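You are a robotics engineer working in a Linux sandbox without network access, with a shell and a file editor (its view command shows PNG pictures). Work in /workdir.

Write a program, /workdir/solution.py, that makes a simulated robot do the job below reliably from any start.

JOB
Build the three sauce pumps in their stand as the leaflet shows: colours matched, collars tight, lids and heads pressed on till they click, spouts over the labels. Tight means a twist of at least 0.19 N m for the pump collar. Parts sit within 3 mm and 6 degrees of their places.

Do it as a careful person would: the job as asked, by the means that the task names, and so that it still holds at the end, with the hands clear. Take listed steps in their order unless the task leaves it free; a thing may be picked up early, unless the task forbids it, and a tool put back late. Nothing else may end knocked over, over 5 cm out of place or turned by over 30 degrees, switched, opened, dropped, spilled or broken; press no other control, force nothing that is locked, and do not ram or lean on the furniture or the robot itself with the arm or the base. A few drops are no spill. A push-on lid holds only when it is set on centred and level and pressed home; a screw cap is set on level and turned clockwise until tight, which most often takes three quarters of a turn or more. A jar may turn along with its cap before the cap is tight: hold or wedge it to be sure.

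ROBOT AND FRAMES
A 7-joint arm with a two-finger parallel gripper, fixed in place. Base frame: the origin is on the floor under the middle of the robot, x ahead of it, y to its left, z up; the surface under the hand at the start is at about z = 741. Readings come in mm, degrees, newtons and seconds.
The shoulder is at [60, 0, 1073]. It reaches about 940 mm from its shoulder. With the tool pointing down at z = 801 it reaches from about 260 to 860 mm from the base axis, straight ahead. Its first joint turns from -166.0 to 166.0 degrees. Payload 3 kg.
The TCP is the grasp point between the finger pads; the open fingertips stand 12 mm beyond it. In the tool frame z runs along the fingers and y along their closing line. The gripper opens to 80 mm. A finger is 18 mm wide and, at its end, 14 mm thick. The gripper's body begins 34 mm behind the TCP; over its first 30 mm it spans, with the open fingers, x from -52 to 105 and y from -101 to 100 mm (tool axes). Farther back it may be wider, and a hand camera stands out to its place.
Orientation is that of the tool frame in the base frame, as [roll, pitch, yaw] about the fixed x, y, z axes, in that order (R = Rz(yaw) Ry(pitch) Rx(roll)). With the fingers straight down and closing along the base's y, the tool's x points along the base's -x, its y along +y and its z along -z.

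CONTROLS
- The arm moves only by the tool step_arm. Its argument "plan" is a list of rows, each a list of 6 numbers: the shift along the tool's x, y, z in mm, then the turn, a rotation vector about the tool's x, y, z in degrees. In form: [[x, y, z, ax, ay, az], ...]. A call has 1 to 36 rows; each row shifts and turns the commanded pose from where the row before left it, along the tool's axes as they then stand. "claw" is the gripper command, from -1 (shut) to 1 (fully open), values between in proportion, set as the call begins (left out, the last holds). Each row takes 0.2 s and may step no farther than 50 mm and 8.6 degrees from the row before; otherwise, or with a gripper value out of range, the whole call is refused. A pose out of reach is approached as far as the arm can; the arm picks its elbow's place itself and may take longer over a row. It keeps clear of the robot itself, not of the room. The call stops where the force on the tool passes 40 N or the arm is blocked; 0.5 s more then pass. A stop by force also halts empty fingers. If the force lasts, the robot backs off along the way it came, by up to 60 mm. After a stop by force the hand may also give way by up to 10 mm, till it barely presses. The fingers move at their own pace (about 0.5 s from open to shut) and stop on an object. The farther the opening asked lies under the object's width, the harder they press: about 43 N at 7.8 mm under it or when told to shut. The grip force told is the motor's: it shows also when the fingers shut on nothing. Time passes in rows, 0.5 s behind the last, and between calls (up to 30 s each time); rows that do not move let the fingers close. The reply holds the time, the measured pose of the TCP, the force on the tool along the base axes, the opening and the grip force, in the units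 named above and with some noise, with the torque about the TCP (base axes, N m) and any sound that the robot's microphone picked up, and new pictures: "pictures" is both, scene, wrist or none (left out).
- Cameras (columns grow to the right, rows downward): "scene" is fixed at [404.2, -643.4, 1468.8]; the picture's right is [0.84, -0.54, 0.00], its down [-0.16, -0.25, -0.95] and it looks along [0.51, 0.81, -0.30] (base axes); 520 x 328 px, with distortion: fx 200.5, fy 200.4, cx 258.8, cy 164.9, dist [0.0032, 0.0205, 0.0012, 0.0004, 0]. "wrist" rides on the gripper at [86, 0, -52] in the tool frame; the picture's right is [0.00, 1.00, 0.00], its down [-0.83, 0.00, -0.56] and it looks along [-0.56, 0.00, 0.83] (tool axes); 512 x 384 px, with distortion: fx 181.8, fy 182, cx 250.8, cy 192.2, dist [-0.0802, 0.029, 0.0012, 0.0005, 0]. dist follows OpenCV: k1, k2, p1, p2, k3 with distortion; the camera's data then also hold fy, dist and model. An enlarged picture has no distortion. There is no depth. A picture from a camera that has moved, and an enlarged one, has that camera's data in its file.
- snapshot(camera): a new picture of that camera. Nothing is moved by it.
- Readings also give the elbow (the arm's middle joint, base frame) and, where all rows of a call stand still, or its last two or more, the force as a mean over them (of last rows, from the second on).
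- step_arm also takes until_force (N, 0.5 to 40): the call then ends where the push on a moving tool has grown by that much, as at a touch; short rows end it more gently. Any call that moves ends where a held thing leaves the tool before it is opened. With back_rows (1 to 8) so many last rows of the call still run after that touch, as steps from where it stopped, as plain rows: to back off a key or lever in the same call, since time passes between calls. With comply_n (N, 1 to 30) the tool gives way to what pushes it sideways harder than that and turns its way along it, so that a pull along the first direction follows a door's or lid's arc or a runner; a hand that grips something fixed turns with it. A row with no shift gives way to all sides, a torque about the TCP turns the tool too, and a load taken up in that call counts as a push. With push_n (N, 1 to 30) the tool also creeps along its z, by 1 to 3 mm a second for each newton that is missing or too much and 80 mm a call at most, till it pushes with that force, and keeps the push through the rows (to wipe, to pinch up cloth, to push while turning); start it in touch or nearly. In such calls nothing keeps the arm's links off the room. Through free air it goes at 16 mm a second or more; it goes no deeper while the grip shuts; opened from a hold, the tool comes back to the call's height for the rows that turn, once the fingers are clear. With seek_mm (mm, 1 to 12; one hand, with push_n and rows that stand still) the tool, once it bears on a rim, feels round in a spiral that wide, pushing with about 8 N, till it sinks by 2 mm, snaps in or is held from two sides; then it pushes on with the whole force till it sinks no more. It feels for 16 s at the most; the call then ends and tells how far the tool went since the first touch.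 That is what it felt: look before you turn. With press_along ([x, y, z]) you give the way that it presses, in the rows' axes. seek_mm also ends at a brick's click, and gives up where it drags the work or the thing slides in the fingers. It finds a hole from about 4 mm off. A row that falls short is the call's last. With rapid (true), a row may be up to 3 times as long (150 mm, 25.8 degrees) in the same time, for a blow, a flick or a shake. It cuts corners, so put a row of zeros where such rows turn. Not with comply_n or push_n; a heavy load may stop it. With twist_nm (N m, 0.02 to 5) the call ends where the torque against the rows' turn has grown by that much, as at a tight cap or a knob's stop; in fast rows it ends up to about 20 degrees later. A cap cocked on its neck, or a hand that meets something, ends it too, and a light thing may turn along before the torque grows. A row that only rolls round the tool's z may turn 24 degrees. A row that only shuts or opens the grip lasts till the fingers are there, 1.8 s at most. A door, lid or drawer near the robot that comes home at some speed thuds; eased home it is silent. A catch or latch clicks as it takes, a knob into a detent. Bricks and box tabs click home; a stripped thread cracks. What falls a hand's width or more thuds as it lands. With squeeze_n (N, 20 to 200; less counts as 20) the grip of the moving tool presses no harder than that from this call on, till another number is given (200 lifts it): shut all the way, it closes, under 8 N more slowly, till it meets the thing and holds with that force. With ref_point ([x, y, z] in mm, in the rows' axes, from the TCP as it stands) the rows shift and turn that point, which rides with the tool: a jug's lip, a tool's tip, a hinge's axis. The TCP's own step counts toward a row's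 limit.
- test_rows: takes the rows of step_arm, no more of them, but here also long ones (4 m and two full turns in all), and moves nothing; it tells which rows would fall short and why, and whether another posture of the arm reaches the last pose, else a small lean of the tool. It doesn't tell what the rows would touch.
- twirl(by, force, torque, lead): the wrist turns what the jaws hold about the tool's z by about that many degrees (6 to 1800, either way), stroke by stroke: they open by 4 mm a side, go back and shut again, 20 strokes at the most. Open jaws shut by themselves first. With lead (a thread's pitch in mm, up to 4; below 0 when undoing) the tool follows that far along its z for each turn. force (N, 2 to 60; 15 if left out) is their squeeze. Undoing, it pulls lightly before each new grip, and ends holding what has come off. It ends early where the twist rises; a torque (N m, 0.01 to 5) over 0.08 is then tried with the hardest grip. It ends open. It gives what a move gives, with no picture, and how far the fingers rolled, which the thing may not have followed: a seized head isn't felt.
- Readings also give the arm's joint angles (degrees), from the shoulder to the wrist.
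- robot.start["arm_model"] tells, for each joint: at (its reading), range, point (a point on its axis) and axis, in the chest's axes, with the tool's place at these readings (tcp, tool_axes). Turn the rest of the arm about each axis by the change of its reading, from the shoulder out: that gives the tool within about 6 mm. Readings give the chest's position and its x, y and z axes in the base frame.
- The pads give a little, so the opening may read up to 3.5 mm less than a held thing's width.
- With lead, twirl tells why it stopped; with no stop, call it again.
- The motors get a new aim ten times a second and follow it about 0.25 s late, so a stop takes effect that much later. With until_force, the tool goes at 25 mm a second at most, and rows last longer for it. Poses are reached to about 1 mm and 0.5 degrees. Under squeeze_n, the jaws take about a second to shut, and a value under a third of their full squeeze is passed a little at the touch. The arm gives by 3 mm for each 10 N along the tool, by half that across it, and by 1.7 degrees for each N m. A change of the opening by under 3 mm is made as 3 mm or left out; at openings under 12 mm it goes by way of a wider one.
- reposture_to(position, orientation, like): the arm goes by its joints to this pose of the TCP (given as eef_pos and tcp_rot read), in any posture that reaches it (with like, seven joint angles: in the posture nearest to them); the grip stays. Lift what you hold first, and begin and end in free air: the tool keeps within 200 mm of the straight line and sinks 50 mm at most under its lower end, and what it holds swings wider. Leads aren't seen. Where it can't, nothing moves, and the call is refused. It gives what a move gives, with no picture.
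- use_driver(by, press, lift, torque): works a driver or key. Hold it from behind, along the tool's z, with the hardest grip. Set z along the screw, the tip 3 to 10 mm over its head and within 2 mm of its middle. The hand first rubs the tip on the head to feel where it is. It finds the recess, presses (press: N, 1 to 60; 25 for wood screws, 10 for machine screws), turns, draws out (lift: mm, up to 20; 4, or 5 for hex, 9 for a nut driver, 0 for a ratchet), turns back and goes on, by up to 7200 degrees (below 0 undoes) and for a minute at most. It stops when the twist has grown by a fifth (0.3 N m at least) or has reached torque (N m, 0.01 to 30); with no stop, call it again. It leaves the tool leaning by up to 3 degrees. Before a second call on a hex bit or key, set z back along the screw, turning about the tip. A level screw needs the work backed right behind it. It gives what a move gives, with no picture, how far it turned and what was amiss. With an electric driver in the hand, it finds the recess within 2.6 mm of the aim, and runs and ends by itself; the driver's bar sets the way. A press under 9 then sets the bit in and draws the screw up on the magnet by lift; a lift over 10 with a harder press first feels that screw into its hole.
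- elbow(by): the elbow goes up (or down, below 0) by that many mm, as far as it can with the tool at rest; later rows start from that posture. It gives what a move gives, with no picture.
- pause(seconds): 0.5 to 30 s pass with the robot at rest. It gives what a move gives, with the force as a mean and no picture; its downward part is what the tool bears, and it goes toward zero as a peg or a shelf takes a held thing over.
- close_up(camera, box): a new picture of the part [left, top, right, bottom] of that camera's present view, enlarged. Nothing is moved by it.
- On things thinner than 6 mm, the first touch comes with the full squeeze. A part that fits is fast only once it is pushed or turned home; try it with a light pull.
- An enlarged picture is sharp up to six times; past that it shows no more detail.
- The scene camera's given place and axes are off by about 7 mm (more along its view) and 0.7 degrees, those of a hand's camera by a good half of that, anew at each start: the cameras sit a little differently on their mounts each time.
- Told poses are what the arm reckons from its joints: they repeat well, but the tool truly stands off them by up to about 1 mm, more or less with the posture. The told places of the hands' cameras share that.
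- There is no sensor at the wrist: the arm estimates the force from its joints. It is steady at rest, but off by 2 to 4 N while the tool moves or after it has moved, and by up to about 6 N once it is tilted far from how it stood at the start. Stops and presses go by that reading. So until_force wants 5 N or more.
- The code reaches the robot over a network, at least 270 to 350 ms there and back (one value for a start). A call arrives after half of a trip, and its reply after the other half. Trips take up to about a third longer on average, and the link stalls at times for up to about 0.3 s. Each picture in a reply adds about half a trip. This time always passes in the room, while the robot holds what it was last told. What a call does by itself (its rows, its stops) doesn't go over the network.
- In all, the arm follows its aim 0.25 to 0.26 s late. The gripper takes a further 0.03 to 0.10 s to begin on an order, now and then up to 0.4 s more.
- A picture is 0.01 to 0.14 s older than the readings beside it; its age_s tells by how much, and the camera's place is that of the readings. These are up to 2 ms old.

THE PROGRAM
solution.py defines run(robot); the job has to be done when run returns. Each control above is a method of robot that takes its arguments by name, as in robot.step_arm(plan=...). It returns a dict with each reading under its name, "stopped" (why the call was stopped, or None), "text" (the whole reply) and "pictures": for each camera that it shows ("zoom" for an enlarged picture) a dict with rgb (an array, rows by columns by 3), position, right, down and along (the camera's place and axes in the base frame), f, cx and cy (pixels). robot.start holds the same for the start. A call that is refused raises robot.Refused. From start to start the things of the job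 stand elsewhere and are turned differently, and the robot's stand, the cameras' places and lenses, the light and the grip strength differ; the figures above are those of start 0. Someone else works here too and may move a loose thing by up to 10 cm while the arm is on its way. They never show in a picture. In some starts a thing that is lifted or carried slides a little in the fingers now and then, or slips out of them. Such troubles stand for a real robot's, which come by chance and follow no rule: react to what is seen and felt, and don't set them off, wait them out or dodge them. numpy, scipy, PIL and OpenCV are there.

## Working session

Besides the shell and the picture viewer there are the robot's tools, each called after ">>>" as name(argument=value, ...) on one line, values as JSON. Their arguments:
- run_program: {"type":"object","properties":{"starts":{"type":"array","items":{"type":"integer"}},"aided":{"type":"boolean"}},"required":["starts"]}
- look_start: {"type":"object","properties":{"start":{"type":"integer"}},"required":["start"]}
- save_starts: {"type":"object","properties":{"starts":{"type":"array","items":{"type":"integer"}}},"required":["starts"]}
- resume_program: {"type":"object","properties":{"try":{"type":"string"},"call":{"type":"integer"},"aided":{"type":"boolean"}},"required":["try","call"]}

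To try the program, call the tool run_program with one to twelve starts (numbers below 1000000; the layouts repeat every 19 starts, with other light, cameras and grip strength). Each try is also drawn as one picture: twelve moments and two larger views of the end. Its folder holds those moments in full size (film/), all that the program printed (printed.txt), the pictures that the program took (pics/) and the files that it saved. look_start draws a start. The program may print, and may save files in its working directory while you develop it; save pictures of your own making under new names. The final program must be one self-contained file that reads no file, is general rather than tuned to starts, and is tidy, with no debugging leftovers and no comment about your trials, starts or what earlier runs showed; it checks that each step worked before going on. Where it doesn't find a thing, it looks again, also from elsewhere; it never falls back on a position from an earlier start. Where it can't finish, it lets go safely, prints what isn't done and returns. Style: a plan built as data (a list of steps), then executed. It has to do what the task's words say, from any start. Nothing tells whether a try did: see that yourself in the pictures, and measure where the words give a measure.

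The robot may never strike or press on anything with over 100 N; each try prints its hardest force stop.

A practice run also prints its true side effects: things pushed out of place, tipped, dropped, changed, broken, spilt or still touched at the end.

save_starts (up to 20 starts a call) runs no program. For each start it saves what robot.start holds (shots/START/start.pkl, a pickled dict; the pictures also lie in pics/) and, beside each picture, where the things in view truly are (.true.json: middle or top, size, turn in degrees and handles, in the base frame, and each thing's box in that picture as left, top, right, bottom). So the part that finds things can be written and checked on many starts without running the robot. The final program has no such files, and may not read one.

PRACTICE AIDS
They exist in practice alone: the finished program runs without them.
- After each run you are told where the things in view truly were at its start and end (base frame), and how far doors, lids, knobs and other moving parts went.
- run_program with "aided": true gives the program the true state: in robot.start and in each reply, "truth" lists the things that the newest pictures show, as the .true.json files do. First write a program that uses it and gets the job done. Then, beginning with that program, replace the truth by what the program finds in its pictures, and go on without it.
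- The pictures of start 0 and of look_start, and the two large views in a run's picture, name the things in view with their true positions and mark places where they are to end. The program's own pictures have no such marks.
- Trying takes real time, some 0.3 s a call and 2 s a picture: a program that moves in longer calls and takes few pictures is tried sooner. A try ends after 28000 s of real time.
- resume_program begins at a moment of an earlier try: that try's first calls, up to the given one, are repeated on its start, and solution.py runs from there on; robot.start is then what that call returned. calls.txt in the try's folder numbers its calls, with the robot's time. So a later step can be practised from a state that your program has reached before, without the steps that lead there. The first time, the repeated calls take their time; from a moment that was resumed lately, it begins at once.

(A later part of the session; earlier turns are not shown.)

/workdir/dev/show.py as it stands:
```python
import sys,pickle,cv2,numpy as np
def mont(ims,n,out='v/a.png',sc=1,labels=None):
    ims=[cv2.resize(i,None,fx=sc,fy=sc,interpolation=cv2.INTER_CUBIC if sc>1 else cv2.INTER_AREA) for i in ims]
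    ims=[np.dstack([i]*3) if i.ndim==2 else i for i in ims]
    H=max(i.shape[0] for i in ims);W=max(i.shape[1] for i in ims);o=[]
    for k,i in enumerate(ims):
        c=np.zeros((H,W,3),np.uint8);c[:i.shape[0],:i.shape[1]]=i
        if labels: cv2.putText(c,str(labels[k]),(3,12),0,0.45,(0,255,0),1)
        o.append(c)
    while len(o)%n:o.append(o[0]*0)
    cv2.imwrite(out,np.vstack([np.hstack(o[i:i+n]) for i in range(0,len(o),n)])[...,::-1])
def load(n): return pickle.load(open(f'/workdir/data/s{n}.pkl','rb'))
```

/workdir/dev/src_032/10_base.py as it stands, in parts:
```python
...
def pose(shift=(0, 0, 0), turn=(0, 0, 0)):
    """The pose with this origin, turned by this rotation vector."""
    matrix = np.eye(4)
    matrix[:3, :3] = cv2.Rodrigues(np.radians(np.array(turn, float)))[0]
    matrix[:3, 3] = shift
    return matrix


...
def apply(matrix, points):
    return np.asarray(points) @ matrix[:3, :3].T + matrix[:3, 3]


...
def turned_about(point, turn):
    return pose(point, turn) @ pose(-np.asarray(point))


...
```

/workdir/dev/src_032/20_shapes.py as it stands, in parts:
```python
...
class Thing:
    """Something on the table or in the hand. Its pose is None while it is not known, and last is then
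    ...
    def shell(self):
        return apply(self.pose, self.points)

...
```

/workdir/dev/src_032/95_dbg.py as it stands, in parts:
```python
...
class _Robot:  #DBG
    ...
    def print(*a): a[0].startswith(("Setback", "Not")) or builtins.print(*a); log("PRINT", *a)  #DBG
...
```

View /workdir/runs/037_start250/film.png

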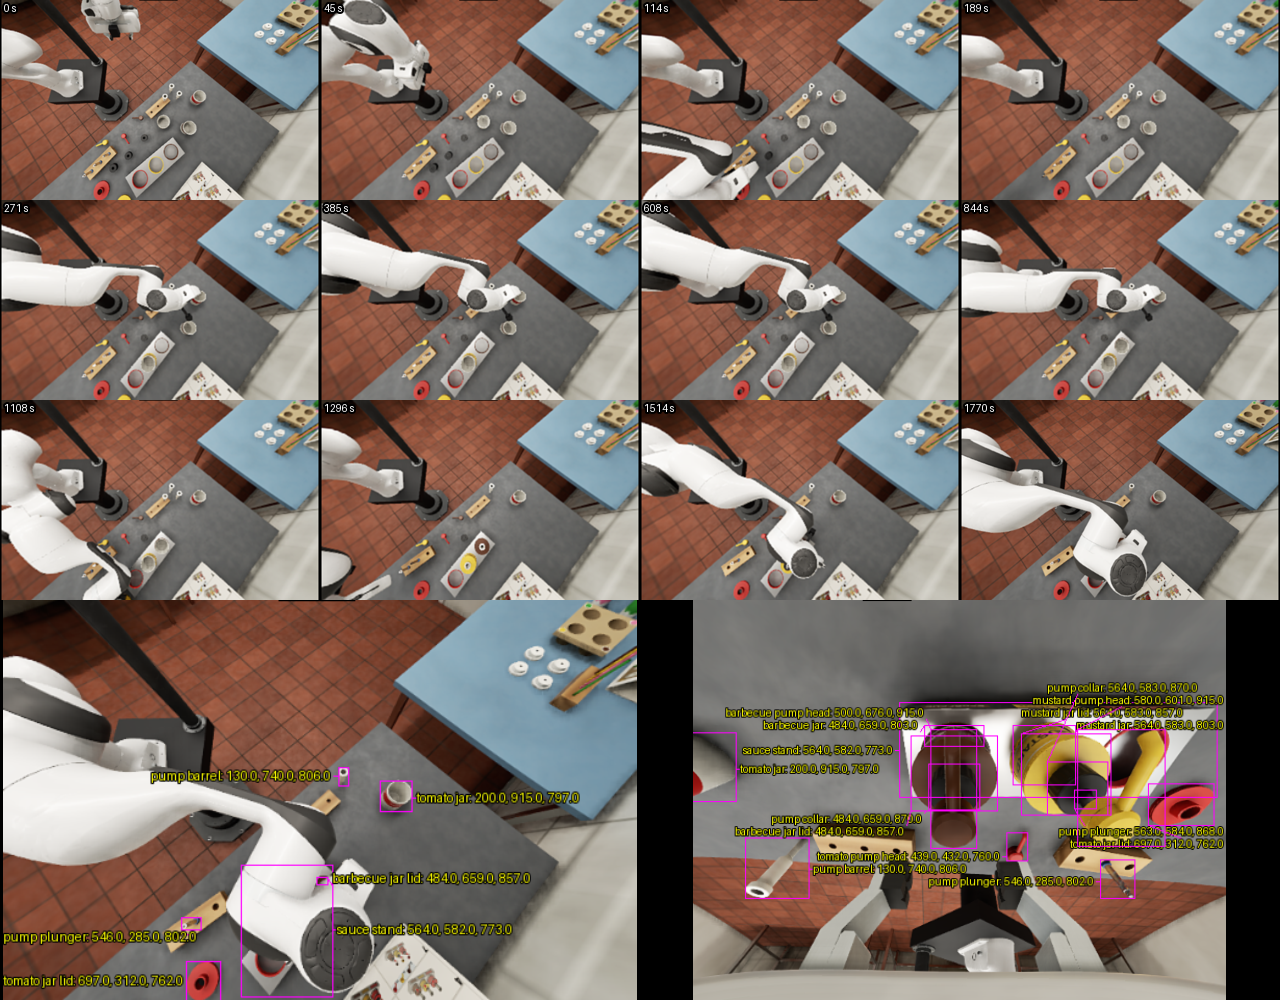

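```bash
cd /workdir/runs; grep -E "^(13[3-9]|14[0-9]) " 037_start121/moves.txt | cut -c1-230; echo; grep -A22 "STEP install tomato jar" 037_start269/log.txt | cut -c1-200; echo; grep -v "^ *[0-9]* \(pump\|lower\|twist\|grip\|closed\|seat\|press\|verify\)" 037_start250/log.txt | sed -n 90,190p | cut -c1-170 | grep -v "confirm"
```

```text
133 step_arm 4 {} 238.8 [655.1, 300.9, 908.3] [-180.0, -0.1, -153.3] F[1.6, -1.2, 0.9] T[0.25, 0.3, 0.08] 46.6 q[19.8, 31.2, 7.9, 99.4, -5.4, 49.8, 3.5]
134 step_arm 26 {'claw': -1} 245.4 [815.5, 284.8, 896.5] [180.0, -29.9, 21.8] F[0.5, -1.3, 0.9] T[0.16, 0.02, 0.05] 0.0 q[-4.5, 53.1, 31.1, 81.8, -46.2, 25.3, -154.6]
135 elbow 0 {'by': 200} 246.9 [815.3, 285.0, 896.3] [-179.9, -29.9, 21.7] F[-0.2, -0.2, 0.1] T[0.07, -0.01, -0.02] 0.0 q[5.8, 49.0, 17.4, 83.7, -27.0, 20.4, -164.7]
136 step_arm 5 {} 248.7 [867.5, 305.3, 800.5] [179.9, -30.0, 21.8] F[0.7, -0.4, 0.7] T[-0.13, 0.12, 0.07] 0.0 q[10.6, 72.8, 17.1, 54.2, -26.6, 25.6, -169.2]
137 step_arm 12 {'until_force': 7.0} 251.2 [872.7, 306.8, 795.9] [-179.9, -31.2, 21.6] F[0.4, -1.1, -0.5] T[0.08, 0.08, 0.1] 0.0 q[10.9, 75.0, 17.2, 51.3, -26.6, 25.0, -169.5]
138 step_arm 9 {} 253.8 [871.8, 306.2, 893.5] [-179.9, -31.0, 21.6] F[0.4, 0.0, -0.9] T[-0.05, 0.06, 0.08] 0.0 q[8.5, 62.5, 19.5, 60.2, -26.4, 29.6, -168.8]
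139 step_arm 4 {'claw': -1} 255.8 [815.7, 284.7, 897.2] [179.8, -30.2, 21.8] F[-0.1, -0.5, -0.2] T[0.03, 0.04, 0.05] 0.0 q[5.0, 49.1, 18.3, 83.8, -29.2, 20.4, -163.2]
140 step_arm 5 {} 257.8 [867.0, 305.5, 800.2] [179.9, -29.9, 21.8] F[0.4, 0.2, -0.4] T[0.05, 0.09, 0.11] 0.0 q[10.0, 73.0, 18.1, 54.2, -28.4, 25.9, -168.3]
141 step_arm 12 {'until_force': 7.0} 259.9 [870.5, 306.6, 794.0] [-179.9, -30.6, 21.5] F[1.0, -1.1, -0.5] T[-0.02, 0.14, 0.13] 0.0 q[10.4, 75.0, 18.2, 51.7, -28.2, 25.7, -168.6]
142 step_arm 10 {} 262.8 [870.4, 306.4, 894.3] [180.0, -30.5, 21.5] F[-0.2, -0.5, -0.4] T[0.08, -0.02, 0.09] 0.0 q[7.9, 62.5, 20.6, 60.2, -27.9, 30.4, -168.1]
143 step_arm 4 {'claw': -1} 264.7 [815.5, 284.9, 897.0] [-179.9, -30.3, 21.9] F[0.7, -0.4, 1.0] T[0.09, 0.15, 0.13] 0.0 q[3.8, 49.5, 19.8, 83.7, -30.7, 20.4, -162.8]
144 step_arm 5 {} 266.5 [867.0, 305.9, 800.8] [-179.7, -30.0, 21.8] F[0.0, -1.4, 0.2] T[0.21, -0.1, 0.14] 0.0 q[9.2, 73.2, 19.5, 54.2, -29.6, 26.1, -168.2]
145 step_arm 12 {'until_force': 7.0} 268.9 [872.0, 306.1, 795.2] [-179.8, -31.0, 21.5] F[0.7, -0.3, -1.1] T[0.15, 0.07, 0.14] 0.0 q[9.8, 75.5, 19.3, 51.1, -29.6, 25.8, -168.3]
146 step_arm 10 {} 271.8 [872.3, 305.9, 893.9] [-179.9, -30.8, 21.5] F[0.5, -0.1, 0.0] T[-0.02, 0.02, 0.0] 0.0 q[7.3, 63.2, 21.7, 59.4, -29.2, 30.6, -167.8]
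147 step_arm 4 {'claw': -1} 273.7 [815.6, 284.0, 896.5] [-179.9, -30.0, 21.9] F[1.0, -0.9, -0.5] T[0.23, 0.02, 0.12] 0.0 q[2.9, 49.8, 20.9, 83.5, -31.9, 21.2, -162.2]
148 step_arm 5 {} 275.5 [867.0, 305.7, 800.7] [-179.8, -29.9, 21.9] F[-0.3, 0.0, 1.0] T[0.05, -0.04, 0.14] 0.0 q[8.7, 73.4, 20.4, 54.0, -30.9, 26.5, -167.8]
149 step_arm 12 {'until_force': 7.0} 277.6 [868.7, 305.9, 792.8] [-180.0, -30.1, 21.9] F[0.4, -0.3, 0.9] T[0.11, 0.1, 0.09] 0.0 q[9.2, 75.1, 20.2, 52.0, -30.9, 26.4, -168.0]

  85 STEP install tomato jar tomato
  85 grasp 92.24 13.49 1 [873.1 88.0 805.5 122.0 19.1 -30.5]
  87    > elbow ['out of reach, approached as far as the arm can: row 1'] 79.80
  89 confirm True [59.9 925.7 732.3] [-0.28 -0.47] 0.00 0.77
  91 confirm True [59.9 925.5 732.3] [-0.02 -0.25] 0.00 0.86
  95 closed 3.40 [0.40 0.10 0.00]
  97 grip 44 0.87 [-1.6 -35.6 91.3] [-1.9 -0.1 -1.2] [0.37 -1.0 -0.00]
  99 grip 1 0.93 [-1.6 -35.2 91.3] [0.03 0.33 -0.02] [-0.21 -0.06 0.00]
  99 pump stand 0.93 [-0.20 -0.13 0.00] 0.00
 102 lower 0 0 True [0.4 0.8 5.7] [-2.2 -0.3 1.6]
 105 seat 0.92 [0.83 0.55 1.0] 0.17
 105 STEP install tomato lid tomato
 105 grasp 0.50 23.86 1 [590.8 32.9 755.8 20.0 0.0 -0.0]
 107    > elbow ['out of reach, approached as far as the arm can: row 1'] 80.00
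 109 confirm True [556.3 321.3 732.3] [0.14 0.48] 0.00 0.90
 111 confirm True [556.3 321.5 732.3] [0.01 0.27] 0.00 0.93
 114 closed 29.60 [-0.1 0.2 2.6]
 116 grip 4 0.94 [0.3 0.2 23.8] [0.02 0.32 -0.08] [0.08 0.39 0.00]
 118 grip 4 0.90 [0.3 0.2 23.9] [-0.06 0.04 0.08] [0.02 -0.03 -0.00]
 118 pump tomato jar 0.88 [0.07 0.19 -0.20] 6.83
 121 lower 0 0 True [0.9 0.3 6.5] [-1.2 0.20 -0.50]
 122    > step_arm ['heard: snap'] 31.20
 122 press 22 [0.54 0.66 0.10] [-1.5 -0.9 2.6] True

 301 grasp 267.82 1.07 1 [874.2 79.3 822.4 122.0 19.1 -30.5]
 311 grasp 276.60 0.87 1 [874.0 79.3 822.4 122.0 19.1 -30.5]
 318 touch at pick 9.86
 318 PRINT Setback: a finger met something at the tomato jar
 320 PRINT Setback: there is no room to grip the tomato jar
 325 grasp 284.67 0.85 1 [874.1 79.3 822.4 122.0 19.1 -30.5]
 333    > elbow ['out of reach, approached as far as the arm can: row 1'] 80.10
 336 grasp 291.87 1.06 1 [874.3 79.3 822.4 122.0 19.1 -30.5]
 338    > elbow ['out of reach, approached as far as the arm can: row 1'] 80.10
 347 grasp 300.13 0.99 1 [874.2 79.3 822.4 122.0 19.1 -30.5]
 354 touch at pick 12.29
 354 PRINT Setback: a finger met something at the tomato jar
 355 STEP install barbecue jar barbecue
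 355 grasp 30.75 25.00 1 [857.4 67.4 831.2 -69.2 8.5 -22.4]
 367    > elbow ['out of reach, approached as far as the arm can: row 1'] 4.20
 374 STEP install tomato jar tomato
 374 PRINT Setback: there is no room to grip the tomato jar
 379 grasp 123.47 1.17 1 [874.5 79.3 822.4 122.0 19.1 -30.5]
 381    > elbow ['out of reach, approached as far as the arm can: row 1'] 80.10
 387    > elbow ['out of reach, approached as far as the arm can: row 1'] 80.10
 391 grasp 132.22 0.97 1 [874.4 79.3 822.4 122.0 19.1 -30.5]
 401 grasp 139.79 1.08 1 [874.4 79.3 822.4 122.0 19.1 -30.5]
 411 grasp 147.39 1.19 1 [874.3 79.3 822.4 122.0 19.1 -30.5]
 418 touch at pick 11.86
 418 PRINT Setback: a finger met something at the tomato jar
 419 PRINT Setback: there is no room to grip the tomato jar
 424 grasp 155.47 1.17 1 [874.2 79.3 822.4 122.0 19.1 -30.5]
 434 grasp 164.46 0.91 1 [874.0 79.3 822.4 122.0 19.1 -30.5]
 444 grasp 172.18 0.98 1 [874.2 79.3 822.4 122.0 19.1 -30.5]
 454 grasp 180.26 0.96 1 [874.1 79.3 822.4 122.0 19.1 -30.5]
 464 grasp 187.07 1.27 1 [874.5 79.3 822.4 122.0 19.1 -30.5]
 470 PRINT Setback: the tomato jar doesn't stay in place
 475 grasp 195.83 1.07 1 [874.3 79.3 822.4 122.0 19.1 -30.5]
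 485 grasp 204.27 0.95 1 [874.1 79.3 822.4 122.0 19.1 -30.5]
 492 touch at pick 10.65
 492 PRINT Setback: a finger met something at the tomato jar
 494 PRINT Setback: there is no room to grip the tomato jar
 495 STEP install mustard lid mustard
 495 grasp 27.11 17.52 1 [833.8 31.8 774.9 140.0 -11.6 -13.8]
 507    > elbow ['out of reach, approached as far as the arm can: row 1'] 30.80
 512    > step_arm ['heard: snap'] 30.80
 514 STEP install barbecue lid barbecue
 518 draw [1.0 0.0 1.6] [0.7 0.9 2.5] [873.3 22.2 772.2 181.1 0.7 -36.0] [-52.8 -70.8 -0.0]
 519    > step_arm ['the forearm leant on something, up to 13 N'] 0.00
 519 drawn [-51.5 -71.4 -0.4] [3.1 0.5 -0.3]
 522    > elbow ['out of reach, approached as far as the arm can: row 1'] 80.10
 523 now 0.75 [844.6 21.0] [848.3 303.4 749.2] 0.00
 523 grasp 23.00 24.76 1 [844.6 21.0 774.9 -0.0 -0.0 -18.0]
 539    > step_arm ['heard: snap'] 30.40
 541 STEP install barrel mustard
 541 grasp 0.00 24.82 1 [706.8 78.6 865.7 0.0 0.0 -0.0]
 562 STEP install barrel barbecue
 562 grasp 0.00 25.00 1 [793.4 81.1 860.2 0.0 0.0 -0.0]
 580 STEP install plunger mustard
 580 grasp 1.00 22.74 1 [570.3 36.9 829.7 -40.0 0.0 -0.0]
 582 doubt rack [556.8 298.8 749.2] [530.1 308.8 749.2] 0.53
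 582 doubt plunger [516.0 342.6 754.7] [516.0 342.6 754.7] 0.30
```

```bash
cd /workdir/dev; cat fake.py; cat rng.py; cat src/95_dbg.py; cat variants.py | head -40
```

```text
# dry run: a kinematic stand-in that checks the code paths for crashes
from off import *
import os
n=int(sys.argv[1]); os.makedirs(f'/tmp/fk{n}',exist_ok=True); os.chdir(f'/tmp/fk{n}'); P=load(n) if 0 else None
st=pickle.load(open('/workdir/shots/0/start.pkl','rb'))
class R:
    Refused=ValueError
    def __init__(s):
        s.start=st; s.T=pose(st['eef_pos'])@DOWN; s.C=inverse(s.T)@camera_of(st['pictures']['wrist']); s.gap=80; s.rows=0; s.b=None
    def pic(s):
        C=s.T@s.C; return dict(st['pictures']['wrist'],position=C[:3,3],right=C[:3,0],down=C[:3,1],along=C[:3,2])
    def snapshot(s,camera): return dict(text='',pictures=dict(wrist=s.pic()))
    def close_up(s,camera,box): return dict(text='',pictures=dict(zoom=s.pic()))
    def step_arm(s,plan,claw=None,until_force=0,**k):
        assert 1<=len(plan)<=36
        for r in plan:
            assert length(r[:3])<=50 and (length(r[3:])<=8.6 or (abs(r[5])<=24 and length(r[3:5])<1e-9 and length(r[:2])<1e-9)),r
            s.T=s.T@pose(r[:3],r[3:]); s.rows+=1
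            a=sol._S['arm']
            if not a.reaches(s.T): sol.log('UNREACH',a.polar(s.T),a.stretch(s.T))
        if claw is not None: s.gap=40*(claw+1) if claw>-1 else s.w
        return dict(st,eef_pos=s.T[:3,3].round(1),tcp_rot=Rotation.from_matrix(s.T[:3,:3]).as_euler('xyz',degrees=True).round(1),finger_gap=s.gap,gripper_force=40*(s.gap==getattr(s,"w",0)),ft_torque=[0,0,.4*(s.gap==41)],ft_force=[0,0,20],text='heard: snap'*(until_force==22))
r=R()
def survey(s):
    sc=scene(n); s.scene.table,s.scene.top=sc.table,sc.top
    for a,b in zip([s.scene.stand,s.scene.leaflet,*s.scene.racks,*s.scene.parts],[sc.stand,sc.leaflet,*sc.racks,*sc.parts]): a.pose=b.pose
sol.Scout.survey=survey; sol.fit=lambda *a,**k:.9; sol.match=lambda *a,**k:.9; sol.coloured=lambda *a:1
pk=sol.Builder.approach
def pick(s,part,seat=None): g=pk(s,part,seat); r.w=g.pinch.width; return g
sol.Builder.approach=pick
tl=sol.Builder.thread_left; sol.Builder.thread_left=lambda *a:0*tl(*a); sol.FAULTS=0
sol.run(r); print(r.rows,sol._S['calls'])
from off import *
st=pickle.load(open('/workdir/shots/0/start.pkl','rb'))
class R:
    start=st
    def snapshot(s,camera): return st
def setup(n):
    arm=Arm(R()); sc=scene(n); return arm,sc,Planner(arm,sc)
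if __name__=='__main__':
  for kind in sys.argv[1:]:
    arm,sc,pl=setup(0)
    for t in sc.parts+sc.racks: t.pose=None
    p=[t for t in sc.parts if t.kind==kind][1]; o=[]
    for d in [230,245,260,275,290,850,865,880,895,910,925,940,955,970]:
        p.pose=pose(arm.shoulder*[1,1,0]+d*heading(0)+sc.table*UP,-80*UP)
        g=pl.best_grasp(p,pl.seat(kind,'mustard'))
        o.append(f"{d}({length(p.centre()-arm.shoulder):.0f}):"+(f"{g.cost:.0f}/p{PINCHES[kind].index(g.pinch)}/{180-tilt_of(p.pose@g.way[-1]):.0f}" if g else '-'))
    print(kind,' '.join(o))
import pickle as _pk, time as _tm, traceback as _tb  #DBG
_S = dict(arm=None, scene=None, calls=0, f=None, snaps=[], truth=None)  #DBG
def _fmt(x):  #DBG
    if isinstance(x, (float, np.floating)): return f"{x:.2f}"  #DBG
    if isinstance(x, np.ndarray): return "[" + " ".join(f"{v:.2f}" if abs(v) < .995 and np.abs(x).max() < 1.5 else f"{v:.1f}" for v in x.ravel()) + "]"  #DBG
    return str(x)  #DBG
def log(*a):  #DBG
    if _S["f"]: _S["f"].write(f"{_S['calls']:4d} " + " ".join(map(_fmt, a)) + "\n"); _S["f"].flush()  #DBG
def _state():  #DBG
    sc, arm = _S["scene"], _S["arm"]  #DBG
    return dict(call=_S["calls"], tool=arm.tool, aim=arm.aim, gap=arm.gap, mount=arm.lens.mount, grey=arm.lens.grey, table=sc.table, top=sc.top, grip=arm.grip,  #DBG
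                held=sc.parts.index(arm.held) if arm.held else None, things=[(None if t.pose is None else t.pose.copy(), t.pump) for t in [sc.stand, sc.leaflet, *sc.racks, *sc.parts]])  #DBG
def snap(tag, view):  #DBG
    if _S["f"]: _S["snaps"].append(dict(_state(), tag=tag, pic=view.call)); _truth()  #DBG
def _truth():  #DBG
    arm = _S["arm"]  #DBG
    for t in _S["truth"] or []:  #DBG
        if length(np.array(t["centre"][:2]) - arm.tool[:2, 3]) < 50 and "stand" not in t["name"]:  #DBG
            log("      true", t["name"], t["centre"][:2], t["foot_top_z"], "yaw", t["yaw"], "tilt", t["tilt"])  #DBG
class _Robot:  #DBG
    def __init__(s, r): s.r, s.start, s.Refused = r, r.start, r.Refused  #DBG
    def __getattr__(s, name):  #DBG
        def call(**k):  #DBG
            _S["calls"] += 1; r = getattr(s.r, name)(**k)  #DBG
            if r.get("truth"): _S["truth"] = r["truth"]  #DBG
            std = ("clock", "eef_pos", "tcp_rot", "ft_", "finger_gap", "gripper_force", "joint", "elbow", "chest", "mean force", "stops so far")  #DBG
            ex = [l[:110] for l in r["text"].split("\n") if not l.startswith(std) and "as much as was asked" not in l]  #DBG
            if ex and name not in ("snapshot", "close_up"): log("   >", name, ex, r.get("finger_gap"))  #DBG
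            if name in ("snapshot", "close_up") and _S["scene"]: _S["snaps"].append(dict(_state(), tag="raw", pic=_S["calls"], truth=r.get("truth")))  #DBG
            if "eef_pos" in r: _S["g"].write(f"{_S['calls']} {name} {len(k.get('plan', []))} { {a: b for a, b in k.items() if a != 'plan'} } {r['clock']} {r['eef_pos']} {r['tcp_rot']} F{r['ft_force']} T{r['ft_torque']} {r['finger_gap']} q{r['joint angles']}\n")  #DBG
            return r  #DBG
        return call  #DBG
_run, _vinit, _binit, _confirm, _survey = run, View.__init__, Builder.__init__, Scout.confirm, Scout.survey  #DBG
def _v(s, *a): _vinit(s, *a); s.call = _S["calls"]  #DBG
def _b(s, r): _binit(s, r); _S["arm"], _S["scene"] = s.arm, s.scene  #DBG
def _c(s, part):  #DBG
    old = part.pose; ok = _confirm(s, part); log("confirm", ok, *((part.pose[:3, 3], (part.pose - old)[:2, 3], tilt_of(part.pose)) if ok else ()), s.last); _truth(); return ok  #DBG
def _sv(s):  #DBG
    _survey(s); log("survey", " ".join(f"{t.kind[0]}{100 * getattr(t, 'quality', 0):.0f}" for t in s.scene.racks + s.scene.parts), s.scene.leaflet.pose is not None)  #DBG
View.__init__, Builder.__init__, Scout.confirm, Scout.survey = _v, _b, _c, _sv  #DBG
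def run(robot):  #DBG
    global print  #DBG
    import builtins  #DBG
    _S["f"], _S["g"] = open("log.txt", "w"), open("moves.txt", "w"); t0, c0 = _tm.time(), _tm.process_time()  #DBG
    def print(*a): a[0].startswith(("Setback", "Not")) or builtins.print(*a); log("PRINT", *a)  #DBG
    try: _run(_Robot(robot))  #DBG
    except Exception: print(_tb.format_exc()[-900:])  #DBG
    log("END real", _tm.time() - t0, "cpu", _tm.process_time() - c0); _S["g"].close(); _pk.dump(_S["snaps"], open("snaps.pkl", "wb"))  #DBG
from off import *
from stands import stands
S=stands(); seen=[]; SH=np.array([60,0,1073.])
for n in sorted(S):
    s=[t for t in S[n] if t['name']=='sauce stand'][0]; c=np.array(s['centre'])
    if any(k==n%19 and length(c[:2]-o[:2])<5 for k,o in seen): continue
    seen.append((n%19,c)); table,top,L=pickle.load(open(f'/workdir/data/scene{n%19}.pkl','rb'))
    if n>18:
        T=pose((*c[:2],s['foot_top_z'][0]),s['yaw']*UP)@inverse(L[0][2])
        L=[(k,sa,None if p is None else T@p) for k,sa,p in L]; table=L[0][2][2,3]; top=apply(T,np.c_[top,0*top[:,0]])[:,:2]
        pickle.dump((table,top,L),open(f'/workdir/data/scene{n}.pkl','wb'))
    P=[Thing(k,sa,p) for k,sa,p in L[4:]]
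    f=max(P,key=lambda t:length(t.centre()-SH)); c=min(P,key=lambda t:length((t.pose[:3,3]-SH)[:2]))
    g=max((t for t in P if t.kind!='jar'),key=lambda t:length(t.centre()-SH))
    print(n,n%19,f"far {f.kind} {length(f.centre()-SH):.0f}; {g.kind} {length(g.centre()-SH):.0f}; near {c.kind} {length((c.pose[:3,3]-SH)[:2]):.0f} (base {length(c.centre()[:2]):.0f})")
```

```bash
cd /workdir/dev; cat off.py; grep -E "^(51[5-9]|520) " ../runs/037_start250/moves.txt | cut -c1-230; cat > fk.py <<'E'
from off import *
st=pickle.load(open('/workdir/shots/0/start.pkl','rb')); M=st['arm_model']
def chain(q):
    T=pose(st['chest position']); out=[]
    for at,p,a,v in zip(M['at'],M['point'],M['axis'],q):
        T=T@turned_about(np.array(p,float),np.array(a)*(v-at)); out.append((apply(T,p),T[:3,:3]@a))
    return out,apply(T,M['tcp'])
if __name__=='__main__':
    np.set_printoptions(precision=2,suppress=True)
    print(M)
    for q in ([10.9, 75.0, 17.2, 51.3, -26.6, 25.0, -169.5],[10.6, 72.8, 17.1, 54.2, -26.6, 25.6, -169.2]):
        c,t=chain(q); print(t)
        for p,a in c: print(p,a)
        lid=Thing('lid','tomato',pose((655,301,747.4+95))).shell()
        w,ax=c[5]; f=c[4][1]; n=np.cross(f,ax)
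        L=(lid-w)@np.array([f,ax,n]).T
        print('lid in (forearm,axis6,n)',L.min(0),L.max(0)); k=np.hypot(L[:,0],L[:,2]).argmin(); print(L[k]); k=np.abs(L[:,2]).argmin(); print(L[k])
E
python fk.py
```

```text
import sys,glob,pickle,json
sys.path.insert(0,'/workdir/dev')
from show import mont,load
src=''.join(open(f).read() for f in sorted(glob.glob('/workdir/dev/src/*.py')))
open('/tmp/sol.py','w').write(src); sys.path.insert(0,'/tmp')
from sol import *
import sol
np.set_printoptions(precision=2,suppress=True,linewidth=170)
def tool(p):
    T=np.eye(4);T[:3,:3]=p['R'];T[:3,3]=p['p'];return T
def views(P,mount,gap=80):
    out=[]; L=Lens(); L.mount=mount
    for p in P:
        v=View(p,tool(p),p.get('gap',gap),L); v.tag=p['tag']; v.truth=p.get('truth'); out.append(v)
    return out
def truths(P):
    out=[]
    for p in P:
        for t in p.get('truth') or []:
            if not any(o['name']==t['name'] and np.linalg.norm(np.subtract(o['centre'],t['centre']))<8 for o in out): out.append(t)
    return out
def thing_of(t):
    w=t['name'].split(); kind=w[-1]; sauce=w[0] if w[0] in SAUCES else None
    T=pose((*t['centre'][:2],t['foot_top_z'][0]),(0,0,t['yaw']))
    if kind=='head': T=T@pose((0,23,0))
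    return Thing(kind,sauce,T)
def draw(v,things,others=(),sc=1,col=(0,255,0)):
    im=cv2.resize(v.rgb,None,fx=sc,fy=sc,interpolation=cv2.INTER_CUBIC)
    for t in things:
        pts,px,n=v.outline(t,[o for o in [*things,*others] if o is not t],4)
        for u in px: cv2.circle(im,tuple(np.round(((u+.5)*sc-.5)*16).astype(int).tolist()),12,col,-1,cv2.LINE_AA,4)
    return im
def scene(n):
    sc=Scene(); sc.table,sc.top,L=pickle.load(open(f'/workdir/data/scene{n}.pkl','rb'))
    for t,(k,s,p) in zip([sc.stand,sc.leaflet,*sc.racks,*sc.parts],L): t.pose=p
    return sc
515 step_arm 13 {'claw': -1} 1131.4 [805.0, 302.1, 899.1] [179.7, -36.0, 23.8] F[2.1, 1.8, -0.7] T[-0.11, 0.13, 0.08] 0.0 q[16.7, 46.2, 5.5, 89.6, -10.8, 8.5, -174.4]
516 step_arm 5 {} 1133.5 [869.6, 329.8, 802.1] [179.7, -35.9, 23.7] F[3.1, 0.2, -0.6] T[-0.04, 0.07, 0.08] 0.0 q[18.7, 73.3, 5.4, 54.2, -8.7, 17.0, -177.5]
517 step_arm 12 {'until_force': 7.0} 1137.0 [869.8, 329.8, 773.9] [179.7, -36.2, 23.2] F[1.3, 1.0, -0.4] T[0.03, -0.04, 0.08] 0.0 q[19.1, 78.3, 5.2, 49.3, -9.2, 16.5, -176.7]
518 step_arm 1 {} 1138.0 [869.6, 329.9, 773.8] [-180.0, -35.8, 23.1] F[0.7, 0.9, 2.5] T[0.02, 0.02, 0.0] 0.0 q[18.9, 78.3, 5.6, 49.0, -9.1, 17.1, -176.9]
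519 step_arm 18 {'until_force': 25} 1142.5 [817.1, 258.5, 771.8] [-180.0, -36.0, 23.1] F[3.1, 0.5, -0.3] T[0.03, 0.16, -0.14] 0.0 q[12.4, 61.8, 6.3, 82.7, -12.5, 0.1, -177.0]
520 step_arm 4 {} 1144.1 [816.5, 258.5, 802.2] [-180.0, -36.0, 23.0] F[4.1, -0.7, -0.4] T[0.03, 0.17, 0.21] 0.0 q[11.7, 57.5, 7.0, 85.6, -13.2, 1.5, -176.4]
{'at': [50.54, -1.6, 0.45, 127.82, 0.01, 53.79, 50.95], 'range': [[-164.0, 164.0], [-99.0, 99.0], [-164.0, 164.0], [6.0, 174.0], [-164.0, 164.0], [-33.0, 179.0], [-209.0, 119.0]], 'point': [[60.0, 0.0, 0.0], [60.0, 0.0, 0.0], [54.4, -6.8, 315.9], [106.3, 57.2, 318.2], [332.0, 335.8, 157.9], [332.0, 335.8, 157.9], [387.4, 404.2, 50.8]], 'axis': [[0.0, 0.0, 1.0], [-0.772, 0.6356, 0.0], [-0.0178, -0.0216, 0.9996], [-0.777, 0.6295, -0.0002], [0.508, 0.6268, -0.5909], [-0.7769, 0.6296, 0.0], [-0.0001, -0.0002, -1.0]], 'slides': [False, False, False, False, False, False, False], 'tcp': [387.4, 404.1, -49.2], 'tool_axes': [[-1.0, -0.0004, 0.0001], [-0.0004, 1.0, -0.0002], [-0.0001, -0.0002, -1.0]]}
[872.84 306.92 796.61]
[  59.8    0.  1072.9] [0. 0. 1.]
[  59.8    0.  1072.9] [-0.19  0.98  0.  ]
[ 359.55   57.7  1154.68] [0.95 0.18 0.26]
[ 374.97   85.45 1078.61] [-0.26  0.92  0.29]
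[710.14 224.71 928.55] [ 0.74  0.38 -0.56]
[710.14 224.71 928.55] [-0.51  0.86 -0.09]
[824.63 287.56 882.06] [ 0.48  0.19 -0.85]
lid in (forearm,axis6,n) [ -2.15  59.49 -91.  ] [ 69.02 142.25 -38.73]
[ 25.06 112.5  -44.47]
[ 62.   103.99 -38.73]
[867.35 306.27 801.19]
[  59.8    0.  1072.9] [0. 0. 1.]
[  59.8   -0.  1072.9] [-0.18  0.98  0.  ]
[ 356.55   55.51 1166.34] [0.94 0.18 0.3 ]
[ 375.     83.58 1091.07] [-0.26  0.92  0.28]
[707.64 224.57 937.03] [ 0.73  0.38 -0.57]
[707.64 224.57 937.03] [-0.52  0.85 -0.1 ]
[820.8  287.66 887.72] [ 0.47  0.19 -0.87]
lid in (forearm,axis6,n) [  6.15  59.36 -96.04] [ 76.87 142.08 -43.11]
[ 32.99 112.27 -49.17]
[ 69.81 103.48 -43.11]
```

```bash
cd /workdir/dev; cat dbg.py; python dbg.py 037_start250 121 123 -123 263
```

```text
from off import *
from PIL import Image
def snaps(run): return pickle.load(open(glob.glob(f'/workdir/runs/{run}/snaps.pkl')[0],'rb'))
def picfile(run,n):
    calls=[int(l.split()[0]) for l in open(f'/workdir/runs/{run}/calls.txt') if l.split()[3] in ('snapshot','close_up')]
    fs=sorted((g for g in glob.glob(f'/workdir/runs/{run}/pics/*.png') if '/000_' not in g),key=lambda g:int(g.split('/')[-1].split('_')[0]))
    return fs[calls.index(n)]
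def restore(run,s):
    f=picfile(run,s['pic'])
    p=json.load(open(f[:-3]+'json')); p['rgb']=np.array(Image.open(f).convert('RGB'))
    L=Lens(); L.mount=s['mount']; L.grey=np.float32(s['grey']); v=View(p,s['tool'],s['gap'],L)
    sc=Scene(); sc.table,sc.top=s['table'],s['top']
    for t,(P,pump) in zip([sc.stand,sc.leaflet,*sc.racks,*sc.parts],s['things']): t.pose,t.pump=P,pump
    sc.held=None if s['held'] is None else sc.parts[s['held']]
    return v,sc
def at(run,n):
    S=snaps(run); n=max(s['pic'] for s in S if s['pic']<=n); return restore(run,[s for s in S if s['pic']==n][-1])
if __name__=='__main__':
    ims=[]
    for a in sys.argv[1:]:
        if '_' in a: run=a; continue
        v,sc=at(run,abs(int(a))); im=draw(v,[t for t in sc.others() if t.kind!='leaflet'] if int(a)>0 else [],sc=1.25)
        cv2.putText(im,f'{run} {a}',(4,16),0,.55,(0,255,255),2); ims.append(im)
    k=min(3,len(ims))
    while len(ims)%k: ims.append(ims[0]*0)
    cv2.imwrite('/workdir/v/a.png',np.vstack([np.hstack(ims[i:i+k]) for i in range(0,len(ims),k)])[...,::-1])
```

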